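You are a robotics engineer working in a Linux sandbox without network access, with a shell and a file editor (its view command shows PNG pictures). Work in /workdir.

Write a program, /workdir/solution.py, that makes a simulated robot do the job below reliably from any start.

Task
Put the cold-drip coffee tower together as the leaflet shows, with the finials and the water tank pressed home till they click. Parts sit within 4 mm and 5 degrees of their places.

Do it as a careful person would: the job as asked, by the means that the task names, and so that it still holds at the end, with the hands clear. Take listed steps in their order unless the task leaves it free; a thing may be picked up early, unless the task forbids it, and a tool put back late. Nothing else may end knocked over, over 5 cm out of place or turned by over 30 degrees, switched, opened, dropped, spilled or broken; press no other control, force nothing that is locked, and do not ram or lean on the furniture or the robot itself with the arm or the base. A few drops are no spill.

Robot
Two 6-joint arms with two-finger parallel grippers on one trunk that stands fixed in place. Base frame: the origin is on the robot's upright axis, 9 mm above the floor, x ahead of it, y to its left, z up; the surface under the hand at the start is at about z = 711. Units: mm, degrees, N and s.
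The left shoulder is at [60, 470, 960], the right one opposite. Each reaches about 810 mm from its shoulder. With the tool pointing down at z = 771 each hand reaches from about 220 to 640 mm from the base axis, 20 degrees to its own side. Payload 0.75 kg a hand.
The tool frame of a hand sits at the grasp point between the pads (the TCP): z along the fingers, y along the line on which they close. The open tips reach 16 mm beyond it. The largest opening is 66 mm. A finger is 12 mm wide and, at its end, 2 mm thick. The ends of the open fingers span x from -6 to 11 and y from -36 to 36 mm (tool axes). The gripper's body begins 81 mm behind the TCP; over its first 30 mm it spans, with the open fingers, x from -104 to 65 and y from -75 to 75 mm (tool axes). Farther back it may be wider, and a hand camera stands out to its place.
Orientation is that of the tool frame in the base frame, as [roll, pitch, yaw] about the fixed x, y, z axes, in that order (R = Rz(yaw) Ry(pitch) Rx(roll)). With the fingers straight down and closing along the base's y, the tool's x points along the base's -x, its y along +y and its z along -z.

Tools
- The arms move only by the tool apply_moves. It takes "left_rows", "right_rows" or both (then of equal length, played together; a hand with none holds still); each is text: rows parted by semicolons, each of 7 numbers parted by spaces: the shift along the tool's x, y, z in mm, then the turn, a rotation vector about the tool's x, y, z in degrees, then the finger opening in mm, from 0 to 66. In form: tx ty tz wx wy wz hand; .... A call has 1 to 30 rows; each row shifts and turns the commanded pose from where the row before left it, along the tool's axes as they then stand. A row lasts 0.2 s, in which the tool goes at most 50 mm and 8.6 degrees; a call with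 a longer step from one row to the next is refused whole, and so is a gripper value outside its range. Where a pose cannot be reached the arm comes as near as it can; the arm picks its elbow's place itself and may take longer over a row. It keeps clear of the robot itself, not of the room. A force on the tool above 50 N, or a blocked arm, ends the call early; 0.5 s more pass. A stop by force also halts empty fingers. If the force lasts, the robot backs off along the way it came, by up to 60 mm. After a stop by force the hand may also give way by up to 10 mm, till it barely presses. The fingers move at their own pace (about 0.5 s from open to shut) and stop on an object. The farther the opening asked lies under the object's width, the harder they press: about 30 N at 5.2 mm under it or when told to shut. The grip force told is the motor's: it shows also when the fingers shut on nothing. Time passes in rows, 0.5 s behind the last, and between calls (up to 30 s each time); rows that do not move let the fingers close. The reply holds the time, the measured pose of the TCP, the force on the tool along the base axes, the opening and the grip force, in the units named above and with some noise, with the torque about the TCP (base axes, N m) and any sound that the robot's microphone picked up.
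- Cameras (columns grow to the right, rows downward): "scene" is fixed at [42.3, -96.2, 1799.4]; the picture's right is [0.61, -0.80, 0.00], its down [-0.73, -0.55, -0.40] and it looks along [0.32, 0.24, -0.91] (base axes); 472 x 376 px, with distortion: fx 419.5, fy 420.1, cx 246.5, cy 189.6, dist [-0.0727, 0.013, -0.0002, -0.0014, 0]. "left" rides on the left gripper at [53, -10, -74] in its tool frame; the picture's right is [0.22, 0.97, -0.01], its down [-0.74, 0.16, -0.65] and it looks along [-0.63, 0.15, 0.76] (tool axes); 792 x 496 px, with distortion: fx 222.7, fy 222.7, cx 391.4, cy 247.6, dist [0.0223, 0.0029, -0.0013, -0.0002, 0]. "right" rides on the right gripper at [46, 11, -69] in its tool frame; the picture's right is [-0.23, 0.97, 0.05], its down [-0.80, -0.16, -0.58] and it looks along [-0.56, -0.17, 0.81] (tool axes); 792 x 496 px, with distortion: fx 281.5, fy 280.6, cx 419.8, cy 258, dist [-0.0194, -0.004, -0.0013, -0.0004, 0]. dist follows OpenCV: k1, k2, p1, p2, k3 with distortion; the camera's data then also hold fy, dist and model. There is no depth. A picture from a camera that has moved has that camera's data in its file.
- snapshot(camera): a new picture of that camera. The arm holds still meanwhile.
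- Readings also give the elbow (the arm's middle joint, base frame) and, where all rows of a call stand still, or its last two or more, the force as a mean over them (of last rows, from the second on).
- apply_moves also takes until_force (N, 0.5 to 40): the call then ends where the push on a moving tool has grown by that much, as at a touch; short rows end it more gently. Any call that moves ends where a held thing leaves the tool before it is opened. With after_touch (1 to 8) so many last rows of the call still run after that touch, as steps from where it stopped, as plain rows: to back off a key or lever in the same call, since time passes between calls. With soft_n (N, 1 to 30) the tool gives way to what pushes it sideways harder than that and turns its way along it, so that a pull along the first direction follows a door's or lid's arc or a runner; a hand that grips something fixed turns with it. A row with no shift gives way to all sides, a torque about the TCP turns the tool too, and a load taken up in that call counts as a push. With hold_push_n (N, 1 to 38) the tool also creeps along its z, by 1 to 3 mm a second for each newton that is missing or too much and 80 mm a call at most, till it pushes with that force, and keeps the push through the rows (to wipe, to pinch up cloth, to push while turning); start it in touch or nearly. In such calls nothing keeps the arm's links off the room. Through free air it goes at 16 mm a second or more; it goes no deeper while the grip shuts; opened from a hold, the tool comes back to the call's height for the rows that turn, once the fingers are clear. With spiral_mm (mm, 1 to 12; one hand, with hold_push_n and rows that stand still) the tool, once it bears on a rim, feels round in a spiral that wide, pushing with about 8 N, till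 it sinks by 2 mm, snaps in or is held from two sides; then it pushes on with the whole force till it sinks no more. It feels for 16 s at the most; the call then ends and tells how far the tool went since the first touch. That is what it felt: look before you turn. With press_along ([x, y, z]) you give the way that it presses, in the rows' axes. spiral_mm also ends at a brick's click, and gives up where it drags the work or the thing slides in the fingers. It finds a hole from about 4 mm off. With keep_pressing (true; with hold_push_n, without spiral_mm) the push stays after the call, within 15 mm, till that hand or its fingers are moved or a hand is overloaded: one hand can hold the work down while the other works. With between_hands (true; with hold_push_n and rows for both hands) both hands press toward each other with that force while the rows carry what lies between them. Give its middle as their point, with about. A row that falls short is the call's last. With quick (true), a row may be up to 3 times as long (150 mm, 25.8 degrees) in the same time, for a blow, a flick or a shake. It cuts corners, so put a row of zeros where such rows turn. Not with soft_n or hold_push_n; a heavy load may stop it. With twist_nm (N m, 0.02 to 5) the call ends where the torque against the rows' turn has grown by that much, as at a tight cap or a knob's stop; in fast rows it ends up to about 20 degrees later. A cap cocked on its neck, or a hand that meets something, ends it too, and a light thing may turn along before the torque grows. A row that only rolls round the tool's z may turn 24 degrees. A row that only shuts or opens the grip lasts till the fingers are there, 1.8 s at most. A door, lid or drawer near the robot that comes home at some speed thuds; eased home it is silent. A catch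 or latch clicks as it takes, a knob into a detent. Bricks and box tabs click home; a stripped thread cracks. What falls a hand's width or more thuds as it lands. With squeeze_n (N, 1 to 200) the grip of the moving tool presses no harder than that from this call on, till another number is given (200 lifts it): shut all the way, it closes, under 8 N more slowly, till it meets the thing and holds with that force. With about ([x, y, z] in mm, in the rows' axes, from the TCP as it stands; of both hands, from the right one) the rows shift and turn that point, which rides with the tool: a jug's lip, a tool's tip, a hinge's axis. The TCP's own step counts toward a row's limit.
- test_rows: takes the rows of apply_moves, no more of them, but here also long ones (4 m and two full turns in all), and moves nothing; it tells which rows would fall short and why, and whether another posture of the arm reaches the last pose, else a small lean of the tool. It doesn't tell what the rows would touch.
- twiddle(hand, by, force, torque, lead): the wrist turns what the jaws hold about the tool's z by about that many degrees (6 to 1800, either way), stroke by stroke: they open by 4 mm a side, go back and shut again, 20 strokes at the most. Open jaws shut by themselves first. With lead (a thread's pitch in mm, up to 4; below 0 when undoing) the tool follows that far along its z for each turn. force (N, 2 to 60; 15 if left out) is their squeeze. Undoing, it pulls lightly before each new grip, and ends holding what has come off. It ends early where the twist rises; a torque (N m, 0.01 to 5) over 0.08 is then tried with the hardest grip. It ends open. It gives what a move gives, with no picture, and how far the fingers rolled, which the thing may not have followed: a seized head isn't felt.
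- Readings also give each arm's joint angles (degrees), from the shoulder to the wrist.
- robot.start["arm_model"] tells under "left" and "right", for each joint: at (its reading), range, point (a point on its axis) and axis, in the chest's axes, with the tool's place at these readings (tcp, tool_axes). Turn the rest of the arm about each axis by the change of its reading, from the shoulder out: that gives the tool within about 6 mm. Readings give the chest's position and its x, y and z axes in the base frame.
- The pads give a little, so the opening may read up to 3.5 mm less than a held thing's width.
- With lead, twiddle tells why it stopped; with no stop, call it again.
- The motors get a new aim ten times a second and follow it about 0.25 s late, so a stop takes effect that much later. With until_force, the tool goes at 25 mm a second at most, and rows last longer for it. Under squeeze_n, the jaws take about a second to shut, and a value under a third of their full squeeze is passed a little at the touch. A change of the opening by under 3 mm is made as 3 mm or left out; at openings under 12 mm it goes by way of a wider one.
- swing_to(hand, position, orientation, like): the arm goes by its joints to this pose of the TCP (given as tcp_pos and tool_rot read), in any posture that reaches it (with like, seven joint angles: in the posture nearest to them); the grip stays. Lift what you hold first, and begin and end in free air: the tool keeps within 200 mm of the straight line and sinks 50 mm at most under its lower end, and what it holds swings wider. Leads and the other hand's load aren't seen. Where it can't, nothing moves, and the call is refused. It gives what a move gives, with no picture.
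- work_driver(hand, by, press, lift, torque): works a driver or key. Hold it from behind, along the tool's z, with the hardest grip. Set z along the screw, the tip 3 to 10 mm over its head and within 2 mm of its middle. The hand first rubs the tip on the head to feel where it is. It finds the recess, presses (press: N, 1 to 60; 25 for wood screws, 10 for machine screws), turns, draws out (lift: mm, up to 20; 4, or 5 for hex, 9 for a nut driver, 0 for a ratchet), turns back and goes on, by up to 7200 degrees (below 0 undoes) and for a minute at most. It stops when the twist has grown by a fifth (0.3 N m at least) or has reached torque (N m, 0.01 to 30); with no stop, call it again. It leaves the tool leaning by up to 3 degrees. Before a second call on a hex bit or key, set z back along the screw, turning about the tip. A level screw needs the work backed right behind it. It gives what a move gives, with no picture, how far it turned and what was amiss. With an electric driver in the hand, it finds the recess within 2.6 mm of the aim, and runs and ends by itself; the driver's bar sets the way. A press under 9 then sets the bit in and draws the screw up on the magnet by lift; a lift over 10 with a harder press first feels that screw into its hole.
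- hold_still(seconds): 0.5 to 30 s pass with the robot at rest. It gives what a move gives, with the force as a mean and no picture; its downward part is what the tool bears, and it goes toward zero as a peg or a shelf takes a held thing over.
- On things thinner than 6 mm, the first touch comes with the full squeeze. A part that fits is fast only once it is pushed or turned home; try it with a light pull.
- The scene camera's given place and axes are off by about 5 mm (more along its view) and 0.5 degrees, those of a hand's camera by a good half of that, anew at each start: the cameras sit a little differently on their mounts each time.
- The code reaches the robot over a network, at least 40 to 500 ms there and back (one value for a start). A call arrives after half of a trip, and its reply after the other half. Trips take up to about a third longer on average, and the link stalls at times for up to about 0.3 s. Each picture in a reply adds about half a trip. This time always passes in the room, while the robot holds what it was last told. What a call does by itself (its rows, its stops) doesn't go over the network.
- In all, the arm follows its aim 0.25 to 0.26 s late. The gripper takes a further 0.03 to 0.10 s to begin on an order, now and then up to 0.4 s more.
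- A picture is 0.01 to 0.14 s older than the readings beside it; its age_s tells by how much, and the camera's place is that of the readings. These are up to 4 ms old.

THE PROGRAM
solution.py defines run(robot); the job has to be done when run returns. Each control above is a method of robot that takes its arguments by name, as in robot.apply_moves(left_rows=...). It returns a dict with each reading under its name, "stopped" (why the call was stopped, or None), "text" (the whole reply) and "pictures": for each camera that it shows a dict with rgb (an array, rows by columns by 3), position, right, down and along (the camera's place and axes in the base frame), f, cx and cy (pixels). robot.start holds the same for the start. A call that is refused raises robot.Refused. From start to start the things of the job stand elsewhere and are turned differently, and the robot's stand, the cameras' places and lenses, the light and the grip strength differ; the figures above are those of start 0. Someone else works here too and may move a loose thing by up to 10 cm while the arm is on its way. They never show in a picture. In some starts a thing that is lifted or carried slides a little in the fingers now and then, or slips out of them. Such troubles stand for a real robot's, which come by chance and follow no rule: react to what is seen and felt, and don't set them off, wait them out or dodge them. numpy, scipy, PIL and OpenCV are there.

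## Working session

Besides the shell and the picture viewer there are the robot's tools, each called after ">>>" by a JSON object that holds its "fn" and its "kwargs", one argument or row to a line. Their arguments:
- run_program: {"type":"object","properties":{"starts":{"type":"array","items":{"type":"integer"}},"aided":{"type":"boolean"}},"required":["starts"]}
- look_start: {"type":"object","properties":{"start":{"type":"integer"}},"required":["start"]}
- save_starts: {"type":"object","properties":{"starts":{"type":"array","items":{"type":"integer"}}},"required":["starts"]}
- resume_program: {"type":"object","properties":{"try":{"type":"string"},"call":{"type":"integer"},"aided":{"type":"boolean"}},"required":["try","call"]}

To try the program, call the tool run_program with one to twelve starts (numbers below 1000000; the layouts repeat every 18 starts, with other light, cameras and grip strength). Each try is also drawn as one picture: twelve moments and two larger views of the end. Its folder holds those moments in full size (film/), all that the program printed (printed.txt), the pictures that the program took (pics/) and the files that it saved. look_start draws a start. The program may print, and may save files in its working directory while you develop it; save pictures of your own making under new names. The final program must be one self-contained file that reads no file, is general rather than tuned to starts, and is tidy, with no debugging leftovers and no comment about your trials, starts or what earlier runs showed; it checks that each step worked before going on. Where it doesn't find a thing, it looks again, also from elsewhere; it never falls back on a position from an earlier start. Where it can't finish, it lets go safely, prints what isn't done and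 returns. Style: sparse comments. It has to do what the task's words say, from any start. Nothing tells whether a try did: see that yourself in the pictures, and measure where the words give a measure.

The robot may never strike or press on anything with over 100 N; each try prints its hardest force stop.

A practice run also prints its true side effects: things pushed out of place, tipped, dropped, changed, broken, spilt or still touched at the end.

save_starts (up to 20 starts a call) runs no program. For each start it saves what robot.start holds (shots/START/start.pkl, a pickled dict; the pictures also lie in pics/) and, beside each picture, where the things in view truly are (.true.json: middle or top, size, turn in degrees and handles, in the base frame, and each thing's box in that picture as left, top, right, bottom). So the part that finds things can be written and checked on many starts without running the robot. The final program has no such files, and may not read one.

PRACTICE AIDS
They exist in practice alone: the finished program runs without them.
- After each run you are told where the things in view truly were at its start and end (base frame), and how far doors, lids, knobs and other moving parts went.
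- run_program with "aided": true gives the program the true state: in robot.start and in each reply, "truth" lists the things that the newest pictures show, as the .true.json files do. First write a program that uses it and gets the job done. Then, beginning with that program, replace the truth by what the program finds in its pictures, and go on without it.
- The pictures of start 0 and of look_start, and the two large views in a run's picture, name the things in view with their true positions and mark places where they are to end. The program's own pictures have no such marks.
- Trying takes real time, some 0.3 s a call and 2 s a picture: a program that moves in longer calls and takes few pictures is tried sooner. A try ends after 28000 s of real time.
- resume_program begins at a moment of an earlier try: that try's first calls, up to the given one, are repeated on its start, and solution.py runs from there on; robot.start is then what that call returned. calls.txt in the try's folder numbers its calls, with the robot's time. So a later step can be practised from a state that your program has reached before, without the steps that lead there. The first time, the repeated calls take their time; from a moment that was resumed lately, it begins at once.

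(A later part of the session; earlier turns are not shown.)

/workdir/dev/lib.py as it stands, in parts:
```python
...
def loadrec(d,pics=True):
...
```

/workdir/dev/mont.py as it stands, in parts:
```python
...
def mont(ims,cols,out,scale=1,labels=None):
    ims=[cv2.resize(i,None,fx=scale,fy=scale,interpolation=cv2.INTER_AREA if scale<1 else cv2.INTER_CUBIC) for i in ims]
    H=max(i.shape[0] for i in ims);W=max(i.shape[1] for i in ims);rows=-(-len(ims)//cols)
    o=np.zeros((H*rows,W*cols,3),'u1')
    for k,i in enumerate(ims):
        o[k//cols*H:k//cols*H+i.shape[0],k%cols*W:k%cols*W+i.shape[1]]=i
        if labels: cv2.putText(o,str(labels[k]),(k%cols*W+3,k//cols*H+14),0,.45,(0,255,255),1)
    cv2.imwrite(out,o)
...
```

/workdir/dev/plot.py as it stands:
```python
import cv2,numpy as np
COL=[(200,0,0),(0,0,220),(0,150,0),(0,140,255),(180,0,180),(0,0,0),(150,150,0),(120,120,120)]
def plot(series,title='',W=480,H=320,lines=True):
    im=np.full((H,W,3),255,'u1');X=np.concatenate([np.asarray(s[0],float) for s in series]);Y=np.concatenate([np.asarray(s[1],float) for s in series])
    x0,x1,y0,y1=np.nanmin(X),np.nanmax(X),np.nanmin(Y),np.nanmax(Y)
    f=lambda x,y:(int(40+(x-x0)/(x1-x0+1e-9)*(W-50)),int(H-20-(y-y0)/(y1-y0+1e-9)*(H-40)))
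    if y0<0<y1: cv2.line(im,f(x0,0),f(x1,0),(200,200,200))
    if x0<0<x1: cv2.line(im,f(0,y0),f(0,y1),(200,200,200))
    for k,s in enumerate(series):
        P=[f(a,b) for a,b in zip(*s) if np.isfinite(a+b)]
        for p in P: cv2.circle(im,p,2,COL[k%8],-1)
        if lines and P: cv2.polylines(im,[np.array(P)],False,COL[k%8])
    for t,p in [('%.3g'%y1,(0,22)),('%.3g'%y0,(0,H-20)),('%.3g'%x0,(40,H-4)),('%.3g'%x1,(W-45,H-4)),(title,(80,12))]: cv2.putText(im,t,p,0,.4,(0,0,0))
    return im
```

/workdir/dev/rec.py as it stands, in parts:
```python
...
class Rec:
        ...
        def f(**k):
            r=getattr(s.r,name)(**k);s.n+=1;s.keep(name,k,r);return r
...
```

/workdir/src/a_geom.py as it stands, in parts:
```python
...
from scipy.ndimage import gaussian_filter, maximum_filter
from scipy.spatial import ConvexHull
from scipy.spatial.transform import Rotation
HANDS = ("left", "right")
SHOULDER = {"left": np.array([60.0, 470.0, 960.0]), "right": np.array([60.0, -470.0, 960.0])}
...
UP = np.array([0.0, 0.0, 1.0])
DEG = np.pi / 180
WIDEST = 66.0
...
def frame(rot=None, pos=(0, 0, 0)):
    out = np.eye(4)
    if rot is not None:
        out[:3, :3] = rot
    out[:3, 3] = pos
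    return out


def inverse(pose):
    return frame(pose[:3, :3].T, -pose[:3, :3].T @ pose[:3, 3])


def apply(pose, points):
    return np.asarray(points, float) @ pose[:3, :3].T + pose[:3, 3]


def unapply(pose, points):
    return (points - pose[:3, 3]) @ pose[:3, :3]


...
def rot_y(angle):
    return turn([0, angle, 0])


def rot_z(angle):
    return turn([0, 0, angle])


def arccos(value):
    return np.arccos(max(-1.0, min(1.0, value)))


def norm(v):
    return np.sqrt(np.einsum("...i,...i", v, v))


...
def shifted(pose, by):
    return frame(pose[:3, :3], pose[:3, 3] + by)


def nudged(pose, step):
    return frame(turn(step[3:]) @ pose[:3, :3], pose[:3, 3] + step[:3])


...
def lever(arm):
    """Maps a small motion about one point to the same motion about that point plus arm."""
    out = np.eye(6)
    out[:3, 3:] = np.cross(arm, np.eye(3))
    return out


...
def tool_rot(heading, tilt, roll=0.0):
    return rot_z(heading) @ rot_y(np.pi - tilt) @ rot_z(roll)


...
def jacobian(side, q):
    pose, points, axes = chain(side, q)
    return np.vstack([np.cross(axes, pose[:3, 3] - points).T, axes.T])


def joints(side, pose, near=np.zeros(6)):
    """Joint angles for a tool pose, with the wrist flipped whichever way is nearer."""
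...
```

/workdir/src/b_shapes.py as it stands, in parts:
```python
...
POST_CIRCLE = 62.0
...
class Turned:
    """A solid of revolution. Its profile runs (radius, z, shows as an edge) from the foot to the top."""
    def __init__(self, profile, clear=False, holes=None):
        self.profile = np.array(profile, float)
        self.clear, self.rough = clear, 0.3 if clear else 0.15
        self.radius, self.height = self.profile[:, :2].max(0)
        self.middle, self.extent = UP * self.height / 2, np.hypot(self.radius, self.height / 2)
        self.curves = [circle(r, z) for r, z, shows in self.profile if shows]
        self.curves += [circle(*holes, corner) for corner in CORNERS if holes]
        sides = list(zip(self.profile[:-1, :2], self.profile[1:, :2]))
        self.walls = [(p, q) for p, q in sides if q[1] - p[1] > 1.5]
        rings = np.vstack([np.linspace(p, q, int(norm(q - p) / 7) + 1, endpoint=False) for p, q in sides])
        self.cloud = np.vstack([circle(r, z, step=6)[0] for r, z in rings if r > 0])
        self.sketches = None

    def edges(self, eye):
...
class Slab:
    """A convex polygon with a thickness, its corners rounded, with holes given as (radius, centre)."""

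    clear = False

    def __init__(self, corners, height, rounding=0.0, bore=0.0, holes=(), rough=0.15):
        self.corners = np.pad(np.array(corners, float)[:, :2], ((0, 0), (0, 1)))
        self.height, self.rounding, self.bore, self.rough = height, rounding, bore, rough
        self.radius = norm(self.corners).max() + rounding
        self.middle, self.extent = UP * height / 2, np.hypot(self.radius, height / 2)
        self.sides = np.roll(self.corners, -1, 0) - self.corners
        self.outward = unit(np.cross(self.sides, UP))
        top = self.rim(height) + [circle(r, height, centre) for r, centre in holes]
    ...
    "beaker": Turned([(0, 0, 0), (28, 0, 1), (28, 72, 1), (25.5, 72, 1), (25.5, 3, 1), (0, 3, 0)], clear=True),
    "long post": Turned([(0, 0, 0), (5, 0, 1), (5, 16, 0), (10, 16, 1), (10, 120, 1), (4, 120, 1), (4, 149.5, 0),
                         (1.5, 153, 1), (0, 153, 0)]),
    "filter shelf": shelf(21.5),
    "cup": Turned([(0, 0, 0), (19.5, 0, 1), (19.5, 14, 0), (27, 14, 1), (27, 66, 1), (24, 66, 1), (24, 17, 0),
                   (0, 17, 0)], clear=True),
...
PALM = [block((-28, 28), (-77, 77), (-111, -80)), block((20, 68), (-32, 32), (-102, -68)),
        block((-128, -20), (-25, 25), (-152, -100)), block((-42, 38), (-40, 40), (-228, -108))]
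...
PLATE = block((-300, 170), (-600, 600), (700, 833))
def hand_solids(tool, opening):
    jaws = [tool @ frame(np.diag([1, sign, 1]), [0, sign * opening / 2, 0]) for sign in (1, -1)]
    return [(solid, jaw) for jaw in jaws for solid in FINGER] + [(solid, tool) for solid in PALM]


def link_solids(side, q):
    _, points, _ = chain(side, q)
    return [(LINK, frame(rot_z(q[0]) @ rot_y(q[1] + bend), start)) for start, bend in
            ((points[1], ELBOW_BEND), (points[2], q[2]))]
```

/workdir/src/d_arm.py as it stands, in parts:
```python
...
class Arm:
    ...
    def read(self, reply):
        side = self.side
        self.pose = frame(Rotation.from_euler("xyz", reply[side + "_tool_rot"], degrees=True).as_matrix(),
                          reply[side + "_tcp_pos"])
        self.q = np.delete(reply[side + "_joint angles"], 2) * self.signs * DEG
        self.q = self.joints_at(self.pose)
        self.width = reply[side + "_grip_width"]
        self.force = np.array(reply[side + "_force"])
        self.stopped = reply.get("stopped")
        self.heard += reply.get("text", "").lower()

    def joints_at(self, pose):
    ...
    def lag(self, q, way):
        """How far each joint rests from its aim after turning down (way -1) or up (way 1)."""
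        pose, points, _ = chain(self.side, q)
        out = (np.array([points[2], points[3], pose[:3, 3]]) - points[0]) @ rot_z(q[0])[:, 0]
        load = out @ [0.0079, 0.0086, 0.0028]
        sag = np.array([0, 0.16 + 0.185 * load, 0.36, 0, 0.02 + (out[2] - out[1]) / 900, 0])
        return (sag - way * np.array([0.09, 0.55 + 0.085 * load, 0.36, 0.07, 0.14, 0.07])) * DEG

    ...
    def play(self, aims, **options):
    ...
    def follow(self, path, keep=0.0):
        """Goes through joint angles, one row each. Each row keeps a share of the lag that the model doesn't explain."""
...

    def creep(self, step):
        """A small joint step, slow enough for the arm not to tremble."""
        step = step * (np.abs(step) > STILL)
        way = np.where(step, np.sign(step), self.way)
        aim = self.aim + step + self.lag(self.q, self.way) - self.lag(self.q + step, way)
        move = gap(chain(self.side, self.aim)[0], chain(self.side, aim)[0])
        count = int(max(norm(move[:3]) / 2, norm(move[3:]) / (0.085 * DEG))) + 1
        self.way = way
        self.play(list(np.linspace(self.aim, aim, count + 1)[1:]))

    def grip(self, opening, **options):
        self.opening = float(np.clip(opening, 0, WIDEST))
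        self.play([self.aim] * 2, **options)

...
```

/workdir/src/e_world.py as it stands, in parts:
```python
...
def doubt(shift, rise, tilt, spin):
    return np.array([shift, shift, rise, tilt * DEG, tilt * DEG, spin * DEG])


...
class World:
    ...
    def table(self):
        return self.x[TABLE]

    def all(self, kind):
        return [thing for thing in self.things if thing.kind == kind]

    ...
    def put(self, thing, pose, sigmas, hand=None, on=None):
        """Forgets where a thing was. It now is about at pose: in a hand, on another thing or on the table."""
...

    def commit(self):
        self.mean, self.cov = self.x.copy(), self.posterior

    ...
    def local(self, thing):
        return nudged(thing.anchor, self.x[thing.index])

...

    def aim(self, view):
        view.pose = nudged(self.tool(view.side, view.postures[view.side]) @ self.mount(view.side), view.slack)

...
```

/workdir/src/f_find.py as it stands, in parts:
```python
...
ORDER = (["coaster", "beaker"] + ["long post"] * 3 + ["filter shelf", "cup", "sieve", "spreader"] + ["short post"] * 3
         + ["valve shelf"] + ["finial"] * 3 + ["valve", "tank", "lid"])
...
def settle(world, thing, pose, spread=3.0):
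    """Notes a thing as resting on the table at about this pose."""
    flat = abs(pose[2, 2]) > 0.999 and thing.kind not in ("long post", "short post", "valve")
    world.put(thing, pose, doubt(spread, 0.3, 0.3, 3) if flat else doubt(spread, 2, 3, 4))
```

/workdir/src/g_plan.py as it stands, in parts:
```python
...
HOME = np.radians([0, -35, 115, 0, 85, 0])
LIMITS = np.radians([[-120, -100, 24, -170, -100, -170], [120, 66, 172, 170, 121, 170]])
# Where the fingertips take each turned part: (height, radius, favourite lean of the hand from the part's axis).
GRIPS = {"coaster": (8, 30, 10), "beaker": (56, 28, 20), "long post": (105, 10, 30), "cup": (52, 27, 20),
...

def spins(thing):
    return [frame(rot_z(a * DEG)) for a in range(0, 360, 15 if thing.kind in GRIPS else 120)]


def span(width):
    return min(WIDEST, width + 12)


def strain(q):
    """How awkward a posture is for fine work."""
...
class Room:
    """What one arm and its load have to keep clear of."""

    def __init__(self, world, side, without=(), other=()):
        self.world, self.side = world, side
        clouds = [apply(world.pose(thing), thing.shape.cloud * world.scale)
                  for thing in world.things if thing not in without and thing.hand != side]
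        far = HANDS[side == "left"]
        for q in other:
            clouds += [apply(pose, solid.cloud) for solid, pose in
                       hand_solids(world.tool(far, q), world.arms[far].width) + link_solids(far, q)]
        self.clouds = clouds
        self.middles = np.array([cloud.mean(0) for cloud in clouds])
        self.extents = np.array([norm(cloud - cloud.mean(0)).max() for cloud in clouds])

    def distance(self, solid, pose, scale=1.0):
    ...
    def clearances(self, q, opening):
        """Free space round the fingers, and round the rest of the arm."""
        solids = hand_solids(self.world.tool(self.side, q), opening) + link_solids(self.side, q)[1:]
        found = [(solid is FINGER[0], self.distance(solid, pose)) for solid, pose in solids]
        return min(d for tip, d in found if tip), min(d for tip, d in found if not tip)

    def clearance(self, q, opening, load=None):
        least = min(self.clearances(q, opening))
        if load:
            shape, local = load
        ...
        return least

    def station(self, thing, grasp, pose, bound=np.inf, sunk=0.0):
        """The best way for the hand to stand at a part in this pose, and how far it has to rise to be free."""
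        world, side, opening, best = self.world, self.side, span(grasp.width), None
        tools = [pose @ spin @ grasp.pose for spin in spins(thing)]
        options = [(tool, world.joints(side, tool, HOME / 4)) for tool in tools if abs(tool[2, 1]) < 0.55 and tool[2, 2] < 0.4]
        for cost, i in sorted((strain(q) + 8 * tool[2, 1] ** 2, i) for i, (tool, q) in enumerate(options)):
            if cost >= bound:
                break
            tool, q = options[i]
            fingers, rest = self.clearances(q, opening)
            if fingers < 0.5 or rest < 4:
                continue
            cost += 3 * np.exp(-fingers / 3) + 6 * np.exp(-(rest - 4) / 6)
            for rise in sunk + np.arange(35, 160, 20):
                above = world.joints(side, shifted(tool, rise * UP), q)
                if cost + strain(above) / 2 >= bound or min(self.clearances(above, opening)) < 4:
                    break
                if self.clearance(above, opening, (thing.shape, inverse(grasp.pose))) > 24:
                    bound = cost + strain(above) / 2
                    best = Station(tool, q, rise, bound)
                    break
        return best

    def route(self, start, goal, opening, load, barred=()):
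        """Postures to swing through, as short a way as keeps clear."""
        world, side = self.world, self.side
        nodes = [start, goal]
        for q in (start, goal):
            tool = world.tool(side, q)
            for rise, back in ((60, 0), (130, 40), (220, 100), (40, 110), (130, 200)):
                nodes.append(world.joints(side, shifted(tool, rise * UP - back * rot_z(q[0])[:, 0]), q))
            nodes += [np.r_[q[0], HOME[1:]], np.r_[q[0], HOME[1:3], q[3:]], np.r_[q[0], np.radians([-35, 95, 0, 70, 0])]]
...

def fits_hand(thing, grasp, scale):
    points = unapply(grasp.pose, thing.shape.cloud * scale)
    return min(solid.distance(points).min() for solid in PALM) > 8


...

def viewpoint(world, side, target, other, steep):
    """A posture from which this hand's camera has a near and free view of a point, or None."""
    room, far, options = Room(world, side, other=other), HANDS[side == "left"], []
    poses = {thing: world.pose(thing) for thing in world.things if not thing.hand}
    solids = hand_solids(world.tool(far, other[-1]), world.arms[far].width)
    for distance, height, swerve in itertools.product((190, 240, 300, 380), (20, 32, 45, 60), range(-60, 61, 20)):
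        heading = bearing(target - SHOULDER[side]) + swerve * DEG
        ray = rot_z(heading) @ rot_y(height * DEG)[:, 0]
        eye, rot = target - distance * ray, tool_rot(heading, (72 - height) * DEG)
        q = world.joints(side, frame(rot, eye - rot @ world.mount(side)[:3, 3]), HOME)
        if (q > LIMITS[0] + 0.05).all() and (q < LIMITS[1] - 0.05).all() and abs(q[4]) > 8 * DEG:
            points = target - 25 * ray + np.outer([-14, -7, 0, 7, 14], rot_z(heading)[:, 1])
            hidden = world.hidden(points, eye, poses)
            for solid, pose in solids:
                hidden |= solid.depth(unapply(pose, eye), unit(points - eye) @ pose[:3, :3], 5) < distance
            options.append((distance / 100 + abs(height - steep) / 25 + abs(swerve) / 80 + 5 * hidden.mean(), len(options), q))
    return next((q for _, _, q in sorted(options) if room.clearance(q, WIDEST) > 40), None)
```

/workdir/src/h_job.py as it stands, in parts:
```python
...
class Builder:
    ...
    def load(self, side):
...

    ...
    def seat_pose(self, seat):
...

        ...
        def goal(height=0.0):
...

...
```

```bash
cd /workdir && ls runs/002_start14 runs/002_start14/pics runs/003_start14/pics | head -40; cat dev/mont.py dev/e3.py dev/prof.py dev/t.py dev/t3.py
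```

```text
runs/002_start14:
pics

runs/002_start14/pics:
000_left.json
000_left.png
000_right.json
000_right.png
000_scene.json
000_scene.png

runs/003_start14/pics:
000_left.json
000_left.png
000_right.json
000_right.png
000_scene.json
000_scene.png
003_scene.json
003_scene.png
005_right.json
005_right.png
007_right.json
007_right.png
009_right.json
009_right.png
012_right.json
012_right.png
014_right.json
014_right.png
016_right.json
016_right.png
019_right.json
019_right.png
021_right.json
021_right.png
023_right.json
023_right.png
import sys,cv2,numpy as np,glob
def mont(ims,cols,out,scale=1,labels=None):
    ims=[cv2.resize(i,None,fx=scale,fy=scale,interpolation=cv2.INTER_AREA if scale<1 else cv2.INTER_CUBIC) for i in ims]
    H=max(i.shape[0] for i in ims);W=max(i.shape[1] for i in ims);rows=-(-len(ims)//cols)
    o=np.zeros((H*rows,W*cols,3),'u1')
    for k,i in enumerate(ims):
        o[k//cols*H:k//cols*H+i.shape[0],k%cols*W:k%cols*W+i.shape[1]]=i
        if labels: cv2.putText(o,str(labels[k]),(k%cols*W+3,k//cols*H+14),0,.45,(0,255,255),1)
    cv2.imwrite(out,o)
if __name__=='__main__':
    out,cols,scale=sys.argv[1],int(sys.argv[2]),float(sys.argv[3])
    fs=sys.argv[4:]
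    mont([cv2.imread(f)[::-1,::-1] if ('left' in f or 'right' in f) else cv2.imread(f) for f in fs],cols,out,scale,[f.split('/')[-1][:-4] for f in fs])

def run(robot):
    np.set_printoptions(precision=2,suppress=True,linewidth=200)
    robot=Rec(robot);h='left';a=Arm(robot,h);a.swing(HOME);Arm(robot,'right').swing(HOME);rng=np.random.default_rng(int(abs(a.pose[0,3])*10));out=[]
    def glide(T,step,keep):
        A=a.pose;g=gap(A,T);n=int(norm(g[:3])/step*1.4)+1;path=[]
        for f in np.sin(np.arange(1,n+1)/n*np.pi/2)**1.3:
            path.append(joints(h,nudged(A,g*np.where(np.arange(6)==2,f,min(1,f/.7))),a.q))
        a.follow(path,keep)
    def err(): return apply(G,tip)-apply(a.pose,tip)
    for k in range(36):
        b=rng.uniform(.15,.3);G=frame(tool_rot(b+rng.normal()*.2,rng.uniform(.1,.4)),SHOULDER[h]+rot_z(b)[:,0]*rng.uniform(510,590)+[-115,-115,0][k%3]*UP);tip=G[:3,:3].T@(-100*UP)
        a.swing(joints(h,shifted(G,np.r_[rng.normal(size=2)*2,50])));glide(G,8,.9);E=[err()]
        for i in range(4):
            G=shifted(G,-3*UP);e=err()*([1,1,1] if k%2 else [.6,.6,1]);e[2]=min(e[2],-1.5)
            a.follow([a.q+joints(h,shifted(a.pose,e),a.q)-joints(h,a.pose,a.q)],1);E.append(err())
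        out.append(E)
    E=np.array(out);L=np.hypot(E[...,0],E[...,1])
    for n,m in(('g.6',np.arange(36)%2==0),('g1',np.arange(36)%2==1),('low',np.arange(36)%3<2),('high',np.arange(36)%3==2)): print(n,'rms',np.sqrt((L[m]**2).mean(0)),'x',E[m,:,0].mean(0),'xyz',E[m,1:].std((0,1)))
"""prof.py kinds runs... : (r,z) vote map of circular edges + silhouettes"""
exec(open("/workdir/dev/lib.py").read())
kinds=sys.argv[1].split(',');acc={}
for d in sys.argv[2:]:
    d='/workdir/runs/'+d.replace('_','_start');R=loadrec(d,False)
    for o in loadobs(d):
        k=o['things'][o['wanted'][0]][0]
        if k not in kinds or not o['ok']: continue
        w,V,W=rebuild(R,o);t=W[0];w.loosen(t.index,doubt(1.5,1.5 if t.hand or t.built else .3,1,.01) if not t.hand else doubt(1.5,1.5,1,1));w.fit(V,[t]);T=w.pose(t);sh=t.shape
        st=.25;r,z=np.meshgrid(np.arange(0,sh.radius+3,st),np.arange(-3,sh.height+3,st));A=acc.setdefault(k,np.zeros((4,)+r.shape))
        for v in V:
            eye=unapply(T,v.eye)/w.scale;wt=min(v.focal[0]/norm(eye-sh.middle),2)**2;b=bearing(eye);sil=np.arccos((r/np.hypot(*eye[:2])).clip(0,1))
            for a,ch in [(b+x+0*r,0) for x in np.arange(0,6.28,.4)]+[(b+sil,1),(b-sil,1)]:
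                P=np.float32(apply(T,np.dstack([r*np.cos(a),r*np.sin(a),z])*w.scale));tg=np.float32((np.dstack([-np.sin(a),np.cos(a),0*a]) if ch==0 else UP+0*P)@T[:3,:3].T);uv=v.project(P);m=v.shows(P,uv)*wt
                A[ch]+=v.support(uv,v.normals(P,tg,uv),.5).clip(0)*m;A[ch+2]+=m
ims=[]
for k,A in acc.items():
    im=np.dstack([0*A[0],A[0]/(A[2]+1)*1.6,A[1]/(A[3]+1)*1.4]);Z=2 if SHAPES[k].height<100 else 1;im=cv2.resize((im.clip(0,1)*255).astype('u1'),None,fx=Z,fy=Z)[::-1].copy();f=lambda r,z:(r*4*Z+Z/2,im.shape[0]-1-(z+3)*4*Z-Z/2)
    dots(im,np.array([f(r,z) for r,z,_ in SHAPES[k].profile]),(255,200,200),1.5)
    for z in range(0,int(SHAPES[k].height)+3,10): cv2.putText(im,'_%d'%z,(0,int(f(0,z)[1])),0,.35,(255,255,255))
    ims.append(im)
H=max(i.shape[0] for i in ims);cv2.imwrite('../v/a.png',np.hstack([np.pad(i,((H-i.shape[0],0),(0,4),(0,0))) for i in ims]))
exec(open("/workdir/dev/lib.py").read())
for s in map(int,sys.argv[1:]):
    t0=time.time();rng=np.random.default_rng(0)
    w,V,tr=loadworld(f'../runs/008_start{s}');calibrate(w,V,rng);y=w.pose(w.things[0])[1,3]
    claim(w,w.things[0],V);missing=ORDER+list(FIXTURES);out=[]
    for least,anyw in((.3,False),(.22,True)):
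        for kind,pose in identify(w,missing,V,((170,760),(y-610,y+610)),rng,least,anyw):
            l=likeness(w,kind,pose,V);th=w.add(kind);settle(w,th,pose);claim(w,th,V);missing.remove(kind)
            if l<.4 or anyw: out.append('%s %d%s'%(kind,l*100,'!'*anyw))
        t1=time.time();q=w.fit(V,[t for t in w.things if t.kind in SHAPES]);t2=time.time()
        if not missing: break
    w.commit();off=gap(truepose(tr[0],SC[s])[1],w.pose(w.things[0]))[:3]
    E=[(min([99]+[norm(w.pose(th)[:3,3]-truepose(t,SC[s])[1][:3,3]-off) for th in w.all(NAME[t['name']])]),t['name']) for t in tr]
    print(s,round(t1-t0),round(t2-t1),'sc%.3f'%(w.scale-SC[s]),missing,out,[(n,int(e)) for e,n in E if e>4],[(t.kind,int(100*v[0])) for t,v in q.items() if v[0]<.4],flush=True)
    for a in w.arms.values(): a.robot=None
    for v in V: v.fields={0:v.fields[0]}
    pickle.dump((w,V,tr),open(f'/tmp/w{s}.pkl','wb'))
exec(open("/workdir/dev/lib.py").read())
import cProfile,pstats
rng=np.random.default_rng(0)
w,V,tr=loadworld(f'../runs/008_start3');calibrate(w,V,rng);y=w.pose(w.things[0])[1,3];claim(w,w.things[0],V)
print([t for t in tr if 'valve' in t['name']])
def go():
    for k in dict.fromkeys(ORDER+list(FIXTURES)):
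        t=time.time();list(identify(w,[k],V,((170,760),(y-610,y+610)),rng,.3));print(k,round(time.time()-t,1),end='; ')
cProfile.run('go()','/tmp/p');pstats.Stats('/tmp/p').sort_stats('tottime').print_stats(12)
```

View /workdir/runs/009_start8/film.png

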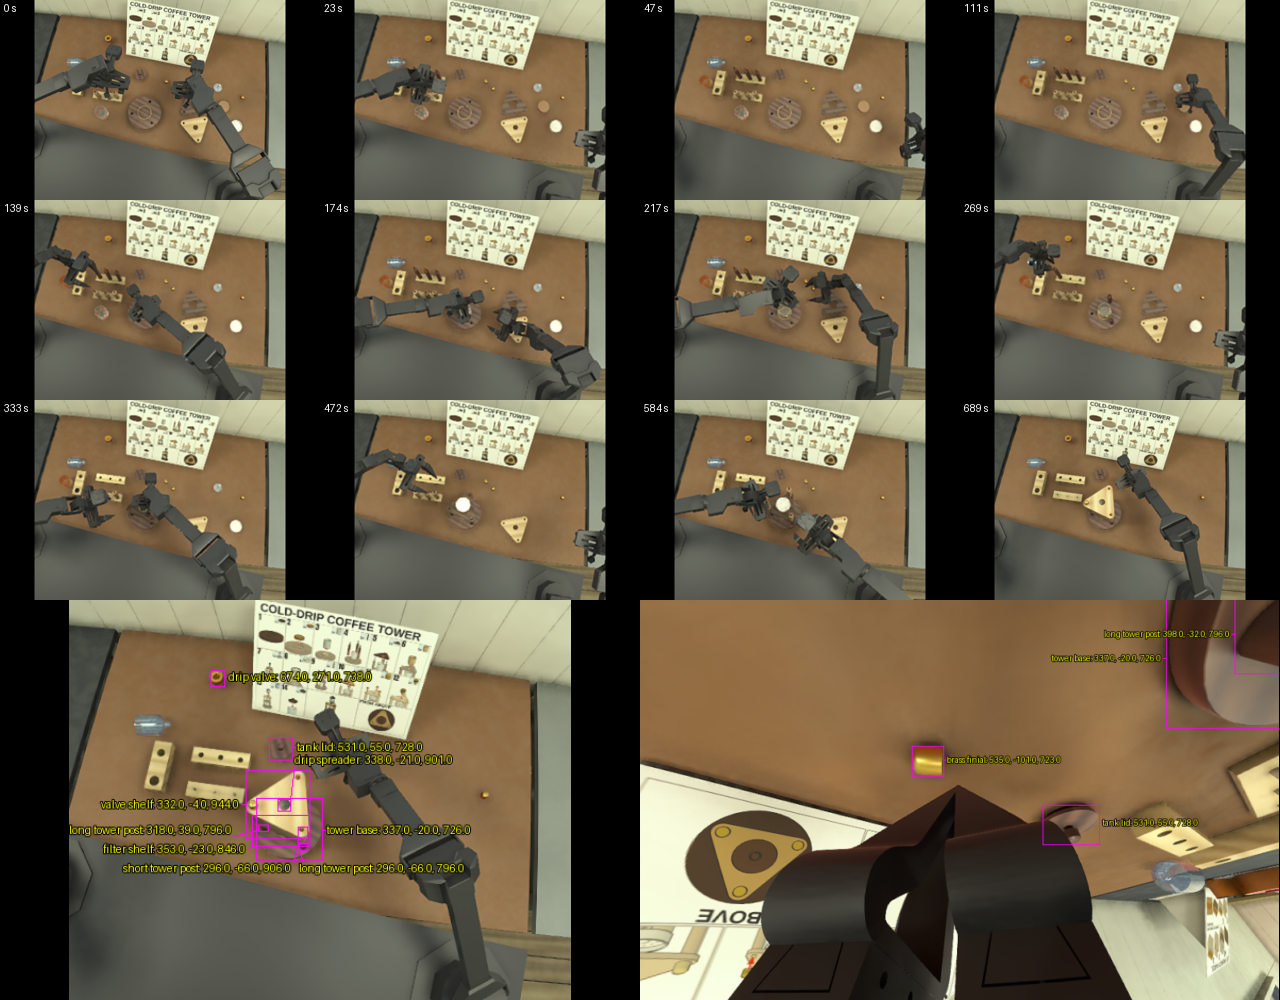

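```bash
cd /workdir && ls runs/00[3-7]*/pics | grep -c png; python3 - <<'E'
import cv2,glob,numpy as np
fs=sorted(glob.glob('runs/003_start14/pics/0*_right.png'))[1:]
import sys;sys.path.insert(0,'dev')
from mont import mont
mont([cv2.imread(f)[::-1,::-1] for f in fs],3,'v/a.png',.55,[f[-13:] for f in fs])
E
```

```text
437
```

View /workdir/v/a.png

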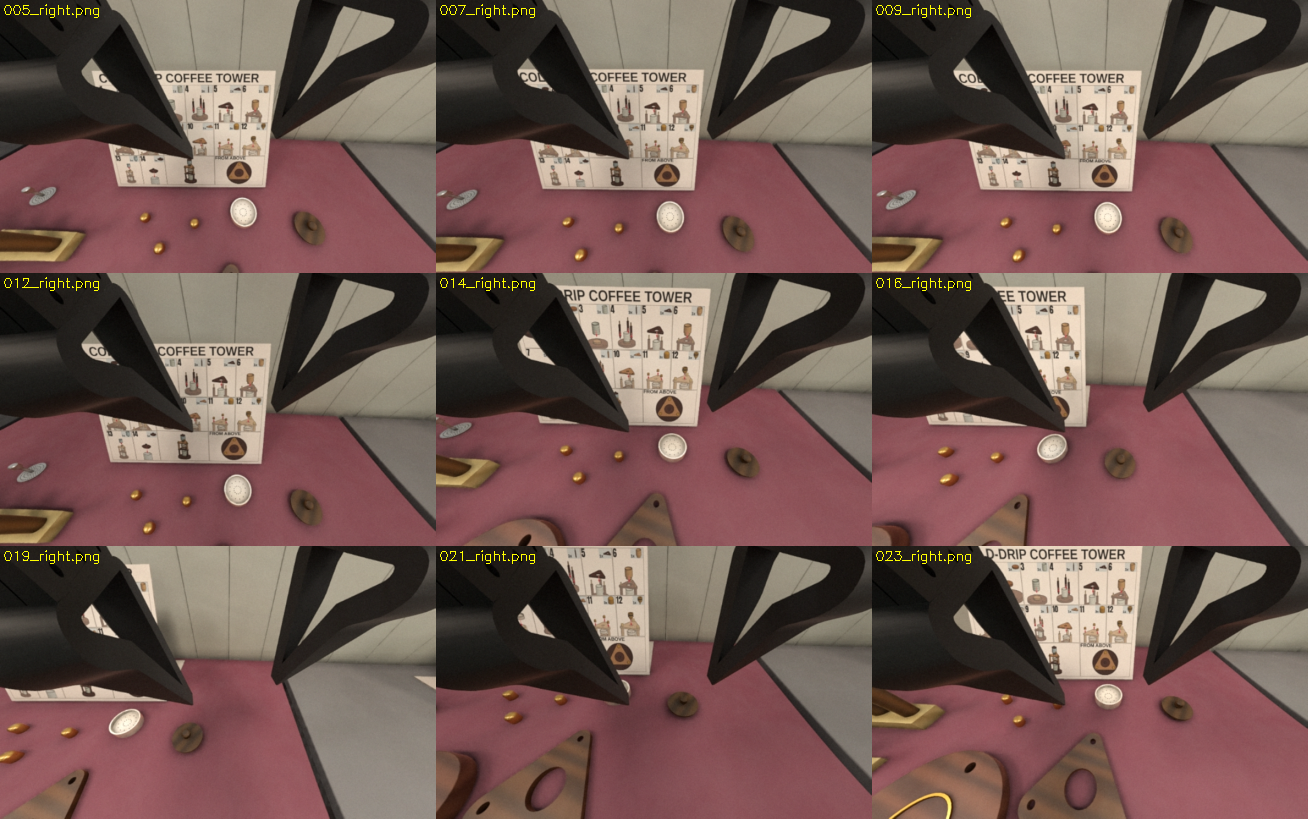

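```bash
cd /workdir && export OMP_NUM_THREADS=1 OPENBLAS_NUM_THREADS=1; ls /tmp/w*.pkl | wc -l; grep -n -i "moved\|TROUBLE\|found\|refused" runs/009_start*/log.txt | cut -c1-160; tail -12 runs/009_start3/log.txt | cut -c1-200; cd dev; python3 - <<'E'
exec(open("/workdir/dev/lib.py").read())
for s in (1,3,8,11):
    R=loadrec(f'../runs/009_start{s}',False)
    for i,(n,k,r) in enumerate(R):
        for l in r.get('text','').split('\n'):
            if 'heard' in l: print(s,i,n,l)
    if s in(3,8):
        for n,k,r in R[-3:]: print(n,r.get('left_tcp_pos'),r.get('right_tcp_pos'))
print(R[-1][2]['text'][:900]); print([r for n,k,r in R if n=='snapshot'][0].keys(),[r for n,k,r in R if n=='snapshot'][0]['text'][:300])
E
df -h /workdir | tail -1
```

```text
12
runs/009_start1/log.txt:241:283/0 TROUBLE no plan
runs/009_start11/log.txt:500:441/0   found valve shelf [ 243.07 -119.    723.03] 1.0
runs/009_start11/log.txt:501:441/0 TROUBLE the valve shelf has moved
runs/009_start11/log.txt:527:492/0   found finial [352.35 185.53 731.65] 6.123233995736766e-17
runs/009_start11/log.txt:528:492/0 TROUBLE the finial has moved
runs/009_start11/log.txt:529:492/0 TROUBLE no plan
runs/009_start3/log.txt:157:237/0 TROUBLE the filter shelf is not in the hand
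runs/009_start8/log.txt:365:488/689 TROUBLE the finial is not in the hand
225/0   obs long post 0.70/214
225/0   end [-0.3  0.2  0.4  0.1  0.1  0. ]
225/0 filter shelf right lean 20 up cost 4.8
230/0   obs filter shelf 0.68/148
231/311     glide [-1.4  0.1 -1.   0.1 -0.   0.1] [-1.6 -1.8  1.4] 
232/0   obs filter shelf 0.60/241
233/313     glide [-0.4 -1.1  0.2 -0.2  0.   0. ] [-3.  -3.   2.4] 
234/313     glide [ 0.6 -0.2 -0.1  0.1 -0.3 -0. ] [-2.3 -1.2  2. ] 
235/315   grip 24.8 of 24.8 [ 0.49  0.52  0.05 -0.    0.   -0.  ]
236/320     glide [-1.1  0.1 -1.5  0.   0.2  0.5] [-0.8  0.1 -3.3] 
237/0   obs filter shelf 0.11/212
237/0 TROUBLE the filter shelf is not in the hand
apply_moves [284.2, 469.2, 1101.2] [238.2, -221.6, 730.0]
apply_moves [284.2, 469.2, 1101.2] [237.7, -221.1, 882.7]
snapshot None None
apply_moves [283.8, 470.5, 1098.9] [528.7, -98.7, 734.6]
apply_moves [283.8, 470.5, 1098.9] [528.1, -97.6, 734.6]
apply_moves [283.8, 470.7, 1098.8] [526.7, -96.4, 770.8]
11 224 apply_moves heard: thud, thud, thud, thud
11 369 apply_moves heard: thud
11 429 apply_moves heard: thud
taken
dict_keys(['stopped', 'text', 'taken', 'truth', 'pictures']) taken
/dev/vda        252G  4.3G   77G   6% /
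```

```bash
cd /workdir/dev && export OMP_NUM_THREADS=1 OPENBLAS_NUM_THREADS=1; python3 - <<'E'
exec(open("/workdir/dev/lib.py").read())
R=loadrec('../runs/009_start3',False)
ims=[cv2.imdecode(R[n][2]['pictures']['right']['rgb'],1)[::-1,::-1,::-1] for n in (230,237)]
mont(ims,2,'../v/a.png',.8)
print(R[236][2]['text'])
R=loadrec('../runs/009_start8',False);print(R[-1][2]['stopped'])
E
sed -n 135,160p ../runs/009_start11/log.txt | cut -c1-130
```

```text
time_s: 320.9
left_tcp_pos: [284.2, 469.2, 1101.2]
left_tool_rot: [-180.0, 15.3, 180.0]
left_force: [3.3, -0.4, 1.7]
left_mean force: [2.88, -0.63, 1.55]
left_torque: [0.03, -0.11, 0.02]
left_grip_width: 65.8
left_grip_force: 0.0
left_joint angles: [0.3, -35.1, 0.0, 114.7, -0.1, 85.1, 0.2]
left_elbow: [-63.9, 470.9, 1240.1]
right_tcp_pos: [237.7, -221.1, 882.7]
right_tool_rot: [-178.9, -20.9, -144.6]
right_force: [-0.8, 0.1, -3.3]
right_mean force: [-0.6, 0.1, -3.21]
right_torque: [0.06, -0.03, 0.01]
right_grip_width: 23.4
right_grip_force: 32.5
right_joint angles: [51.5, 13.3, 0.0, 110.9, 4.8, 76.2, 13.8]
right_elbow: [139.0, -371.0, 1238.0]
right joints allow a turn about the tool's z of: [160.0, -190.0]
chest position: [0.2, -0.1, 960.1]
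chest axes: [[1.0, 0.0, 0.0], [0.0, 1.0, 0.0], [0.0, 0.0, 1.0]]
stopped in row 6 (right hand): the held thing left the tool; the commanded pose is now the measured one
chest position: [-0.3, 0.1, 960.0]
chest axes: [[1.0, 0.0, 0.0001], [0.0, 1.0, 0.0], [-0.0001, 0.0, 1.0]]
160/264     glide [ 4.2 -9.7 13.2 -1.9 -1.3  0. ] [-1.5  0.8 21. ] 
160/264   at [  6.8 -13.5  11.5  -1.9  -1.3   0. ]
161/281   spiral [-0.1 -9.8  7.9  0.7 -0.3  0.7] time_s: 281.1
left_tcp_pos: [336.4, 12.0, 849.1]
left_tool_rot: [-179.3, 19.6, 108.3]
left_force: [2.1, -1.4, 8.9]
left_mean force: [-0.09, 0.24, 9.73]
left_torque: [-0.1, -0.18, 0.01]
left_grip_width: 17.8
left_grip_force: 23.0
left_joint angles: [56.8, 31.8, 0.0, 87.4, 8.3, 42.3, -20.2]
left_elbow: [174.1, 296.1, 1184.0]
right_tcp_pos: [395.9, -116.1, 828.9]
right_tool_rot: [175.5, 53.8, -89.4]
right_force: [-3.0, -2.4, 1.5]
right_mean force: [-2.96, -2.0, 1.5]
right_torque: [-0.01, 0.03, 0.0]
right_grip_width: 65.9
right_grip_force: 0.0
right_joint angles: [28.7, 33.0, 0.0, 107.9, 80.1, 49.2, -126.5]
right_elbow: [247.1, -367.8, 1178.9]
left joints allow a turn about the tool's z of: [150.0, -190.0]
the left tool went since the first touch: [-5.0, -1.6, -3.2]
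chest position: [-0.3, 0.1, 960.0]
```

View /workdir/v/a.png

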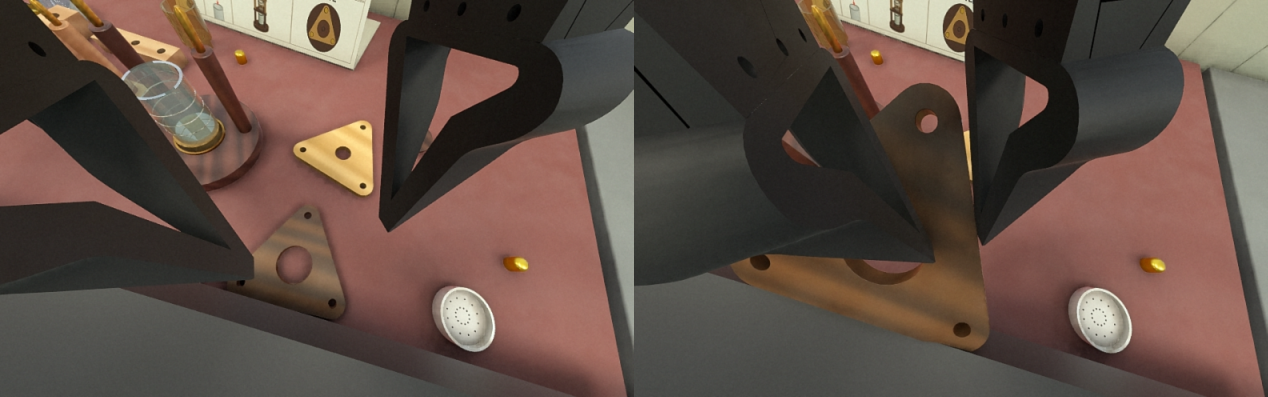

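```bash
cd /workdir && cp -r src /tmp/src_old && python3 - <<'E'
import re
def sub(f,a,b):
    s=open(f).read();assert s.count(a)==1,(f,a,s.count(a));open(f,'w').write(s.replace(a,b))
def cut(f,a,b,new):
    s=open(f).read();i=s.index(a);j=s.index(b,i) if b else len(s);open(f,'w').write(s[:i]+new+s[j:])
open('dev/ed.py','w').write('''def P(f): return f if '/' in f else __import__('glob').glob('/workdir/src/%s_*.py'%f)[0]
def sub(f,a,b):
    f=P(f);s=open(f).read();assert s.count(a)==1,(f,a,s.count(a));open(f,'w').write(s.replace(a,b))
def cut(f,a,b,new):
    f=P(f);s=open(f).read();i=s.index(a);j=s.index(b,i) if b else len(s);open(f,'w').write(s[:i]+new+s[j:])
''')
f='src/b_shapes.py'
cut(f,'    "cup": Turned','    "sieve"','''    "cup": Turned([(0, 0, 0), (20.3, 0, 1), (20.3, 18, 0), (27, 18, 1), (27, 66, 1), (24, 66, 1), (24, 21.5, 0),
                   (0, 21.5, 0)], clear=True),
''')
sub(f,'(5, 0, 1), (5, 16, 0)','(5.2, 0, 1), (5.2, 16, 0)')
f='src/d_arm.py'
cut(f,'    def creep','    def grip','''    def step_for(self, move):
        return joints(self.side, nudged(self.pose, move), self.q) - joints(self.side, self.pose, self.q)

    def shift(self, by):
        self.follow([self.q + self.step_for(np.r_[by, 0, 0, 0])], keep=1)

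    def bear_down(self, newtons, move):
        """Presses straight down that much harder, and corrects the pose by a small move."""
        torques = -newtons * jacobian(self.side, self.q)[2] / 1000
        self.play(list(np.linspace(self.aim, self.aim + torques / STIFFNESS + self.step_for(move), 3)[[1, 2, 2]]))

    def relax(self):
        self.way = np.zeros(6)
        self.play(list(np.linspace(self.aim, self.q - self.lag(self.q, 0), 3)[1:]))

''')
sub(f,'''        self.force = np.array(reply[side + "_force"])''','''        self.force = np.array(reply.get(side + "_mean force", reply[side + "_force"]))''')
sub(f,'''        self.heard += reply.get("text", "").lower()
''','''        self.listen(reply)

    def listen(self, reply):
        self.heard += "".join(line for line in reply.get("text", "").splitlines() if line.startswith("heard"))
''')
sub('src/a_geom.py','STILL = ','STIFFNESS = np.array([250, 250, 250, 120, 120, 120])\nSTILL = ')
f='src/e_world.py'
sub(f,'''    def commit(self):''','''    def jolt(self, things, sigmas, about=None):
        """Allows for things having moved as one, turning about a point or else the first one's foot."""
        about = self.local(things[0])[:3, 3] if about is None else about
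        motion = np.zeros((len(self.x), 6))
        for thing in things:
            motion[thing.index] = lever(self.local(thing)[:3, 3] - about) * sigmas
        self.cov = self.cov + motion @ motion.T

    def commit(self):''')
sub(f,'''    def aim(self, view):''','''    def cloud(self, thing):
        return apply(self.pose(thing), thing.shape.cloud * self.scale)

    def aim(self, view):''')
f='src/g_plan.py'
cut(f,'# Where the fingertips','def spins','''# Where the fingers take each turned part: (height, radius, how far beyond the TCP, favourite lean from the part's axis).
GRIPS = {"coaster": (8, 30, 12, 10), "beaker": (58, 28, 9, 20), "long post": (105, 10, 10, 30), "cup": (54, 27, 9, 20),
         "sieve": (36.5, 6.5, 11, 10), "spreader": (10, 30, 11, 10), "short post": (73, 10, 10, 30),
         "finial": (9, 9, 11, 20), "valve": (39, 16.8, 9, 20), "tank": (65, 28, 2, 60), "lid": (21, 8, 11, 20)}
SHELF_PAD = 12.0
WORST, DETOUR = 30.0, 5.0

Grasp = namedtuple("Grasp", "side pose width")
Station = namedtuple("Station", "pose above q cost")
Option = namedtuple("Option", "cost grasp stations")


class Trouble(Exception):
    pass


def other(side):
    return HANDS[side == "left"]


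def grasps(thing, side, scale):
    """Tool poses in the part's frame; each stands for all its turns about the part's axis."""
    if thing.kind in GRIPS:
        height, radius, pad, favourite = GRIPS[thing.kind]
        at, width, leans = UP * height, 2 * radius, range(0, 161, 10)
    else:
        outer = POST_CIRCLE / 2 + thing.shape.rounding
        at, width = np.array([0, -(outer + thing.shape.bore) / 2, 6.5]), outer - thing.shape.bore
        pad, favourite, leans = SHELF_PAD, 0, range(-30, 31, 10)
    for lean, roll in itertools.product(leans, (0, np.pi)):
        rot = tool_rot(np.pi * (lean < 0), abs(lean) * DEG, roll)
        pose = frame(rot, at * scale - pad * rot[:, 2])
        if min(solid.distance(unapply(pose, thing.shape.cloud * scale)).min() for solid in PALM) > 8:
            cost = ((abs(lean) - favourite) / 25) ** 2 + bool(roll and lean) * (0.5 + abs(lean) / 40)
            yield Option(min(cost, 6 + cost / 6), Grasp(side, pose, width * scale), ())


''')
cut(f,'    def __init__(self, world, side, without','        self.clouds = clouds','''    def __init__(self, world, side, without=(), other_arm=()):
        self.world, self.side = world, side
        clouds = [world.cloud(thing) for thing in world.things if thing not in without and thing.hand != side]
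        far = other(side)
        for q in other_arm:
            clouds += [apply(pose, solid.cloud) for solid, pose in
                       hand_solids(world.tool(far, q), world.arms[far].width) + link_solids(far, q)]
''')
cut(f,'    def station','    def route','''    def station(self, thing, grasp, pose, bound, sunk):
        """The best way for the hand to stand at a part in this pose, and where above that it is free."""
        world, side, opening, best = self.world, self.side, span(grasp.width), None
        leeway = 2.0 if thing.hand == side else 0.0
        overhang = PLATE.corners[:, 0].max() + 30 - apply(pose, thing.shape.cloud * world.scale)[:, 0].min()
        tools = [pose @ spin @ grasp.pose for spin in spins(thing)]
        options = [(tool, world.joints(side, tool, HOME / 4)) for tool in tools if abs(tool[2, 1]) < 0.55 and tool[2, 2] < 0.4]
        for cost, i in sorted((strain(q) + 8 * tool[2, 1] ** 2, i) for i, (tool, q) in enumerate(options)):
            if cost >= bound:
                break
            tool, q = options[i]
            fingers, rest = self.clearances(q, opening)
            if fingers + leeway < 0.5 or rest + leeway < 4:
                continue
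            cost += 3 * np.exp(-max(fingers, 0) / 3) + 6 * np.exp(-(rest - 4) / 6)
            for rise in sunk + np.arange(35, 180, 20):
                above = shifted(tool, [max(overhang, 0), 0, rise])
                high = world.joints(side, above, q)
                if cost + strain(high) / 2 >= bound or min(self.clearances(high, opening)) + leeway < 4:
                    break
                if self.clearance(high, opening, (thing.shape, inverse(grasp.pose))) > 24:
                    bound = cost + strain(high) / 2
                    best = Station(tool, above, q, bound)
                    break
        return best

''')
cut(f,'def fits_hand','def viewpoint','''class Planner:
    """Chooses hand, grasp and stations for taking one part to a pose, by way of the table if need be."""

    def __init__(self, world, thing):
        self.world, self.thing = world, thing
        self.rooms = {side: Room(world, side, [thing]) for side in HANDS}
        self.bare = [option for side in HANDS for option in grasps(thing, side, world.scale)]

    def best(self, options, pose, sunk=0.0, bound=WORST):
        """The cheapest of the options once it also has to stand at this pose, or None."""
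        found = None
        for cost, grasp, stations in sorted(options, key=lambda option: option.cost):
            station = cost < bound and self.rooms[grasp.side].station(self.thing, grasp, pose, bound - cost, sunk)
            if station:
                bound = cost + station.cost
                found = Option(bound, grasp, stations + (station,))
        return found

    def every(self, pose, sunk=0.0):
        return [found for found in (self.best([option], pose, sunk) for option in self.bare) if found]

    def spots(self, mat):
        """Poses in which the part could wait on the table."""
        world, shape, scale = self.world, self.thing.shape, self.world.scale
        taken = np.vstack([world.cloud(thing) for thing in world.things if thing is not self.thing])
        free = cKDTree(taken[:, :2]).query(mat[:, :2])[0] - shape.extent * scale
        reach = np.array([norm((mat - SHOULDER[side])[:, :2]) for side in HANDS])
        places = []
        for awkward in [reach.max(0)] * 5 + list(np.abs(reach - 450)):
            score = awkward - 2 * np.minimum(free, 60) + 1e4 * (free < 6)
            places.append(mat[np.argmin(score + sum(1e3 * (norm(mat - place) < 70) for place in places))])
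        rests = [rest for rest in shape.rests() if 75 * DEG < rest[0] < 105 * DEG or not rest[0] and shape.stands]
        for place, (lean, height, period) in itertools.product(places * bool(free.max() >= 6), rests):
            for angle in np.arange(0, period + 1e-6 * (not period), 45 * DEG):
                rot = rot_z(angle) @ rot_y(lean)
                yield frame(rot, place + world.table * UP + (height * UP - rot @ shape.middle) * scale)

    def plan(self, starts, goal, sunk, mat, rng):
        """The option to carry out next, and the spot on the table where it ends, unless it ends at the goal."""
        chosen, via = self.best(starts, goal, sunk), None
        bound = chosen.cost - DETOUR if chosen else 2 * WORST
        if bound > DETOUR:
            ends, spots = self.every(goal, sunk), list(self.spots(mat))
            least = min([option.cost for option in ends] + [bound])
            for spot in spots:
                first = self.best(starts, spot, 0, bound - least)
                second = first and self.best(ends, spot, 0, bound - first.cost)
                if second:
                    chosen, via, bound = first, spot, first.cost + second.cost
            for spot in rng.permutation(spots):
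                if ends and not chosen:
                    chosen, via = self.best(starts, spot), spot
        if not chosen:
            raise Trouble("no hand can bring the %s to its place" % self.thing.kind)
        return chosen, via


''')
sub(f,'def viewpoint(world, side, target, other, steep):','def viewpoint(world, side, target, other_arm, steep, load):')
sub(f,'Room(world, side, other=other), HANDS[side == "left"], []','Room(world, side, other_arm=other_arm), other(side), []')
sub(f,'other[-1]','other_arm[-1]')
sub(f,'room.clearance(q, WIDEST) > 40','room.clearance(q, WIDEST, load) > 40')
sub('src/a_geom.py','import ConvexHull','import ConvexHull, Delaunay, cKDTree')
f='src/b_shapes.py'
sub(f,'''        self.sketches = None
''','''        self.stands = self.profile[1, 0] > self.height / 9
        self.sketches = None
''')
sub(f,'    clear = False\n','    clear, stands = False, True\n')
E
cat > dev/tp.py <<'E'
exec(open("/workdir/dev/lib.py").read())
for s in map(int,sys.argv[1:]):
    w,V,tr=pickle.load(open(f'/tmp/w{s}.pkl','rb'));del V
    for t in w.things: t.shape=w.shape(t.kind)
    b=Builder.__new__(Builder);b.world=w;b.arms=w.arms;b.rng=np.random.default_rng(0);w.things[0].built=True;b.base=w.things[0]
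    b.mat=spread_over(w);out=[];t0=time.time()
    for kind in ORDER:
        if not w.all(kind): out.append(kind+' MISSING');break
        th,seat=b.choose(kind);txt=kind[:2]+kind[-1]
        for k in range(3):
            P=Planner(w,th)
            try: o,via=P.plan(P.every(w.pose(th)),b.seat_pose(seat),seat.depth,b.mat,b.rng)
            except Trouble: txt+=' NOPLAN';break
            txt+=' %s%d%s:%.0f'%(o.grasp.side[0],round(arccos(-o.grasp.pose[2,2])/DEG),'u'*int(o.grasp.pose[2,0]>.01),o.cost)
            if via is None: break
            settle(w,th,via);txt+='>'
        if '>' in txt or 'NO' in txt or o.cost>8: out.append(txt)
        w.put(th,b.seat_pose(seat),doubt(1,1,1,1),on=seat.host);th.built=True
    print(s,'%.0fs'%(time.time()-t0),w.pose(w.things[0])[:2,3].round(),' | '.join(out),flush=True)
E
```

```text
(no output)
```

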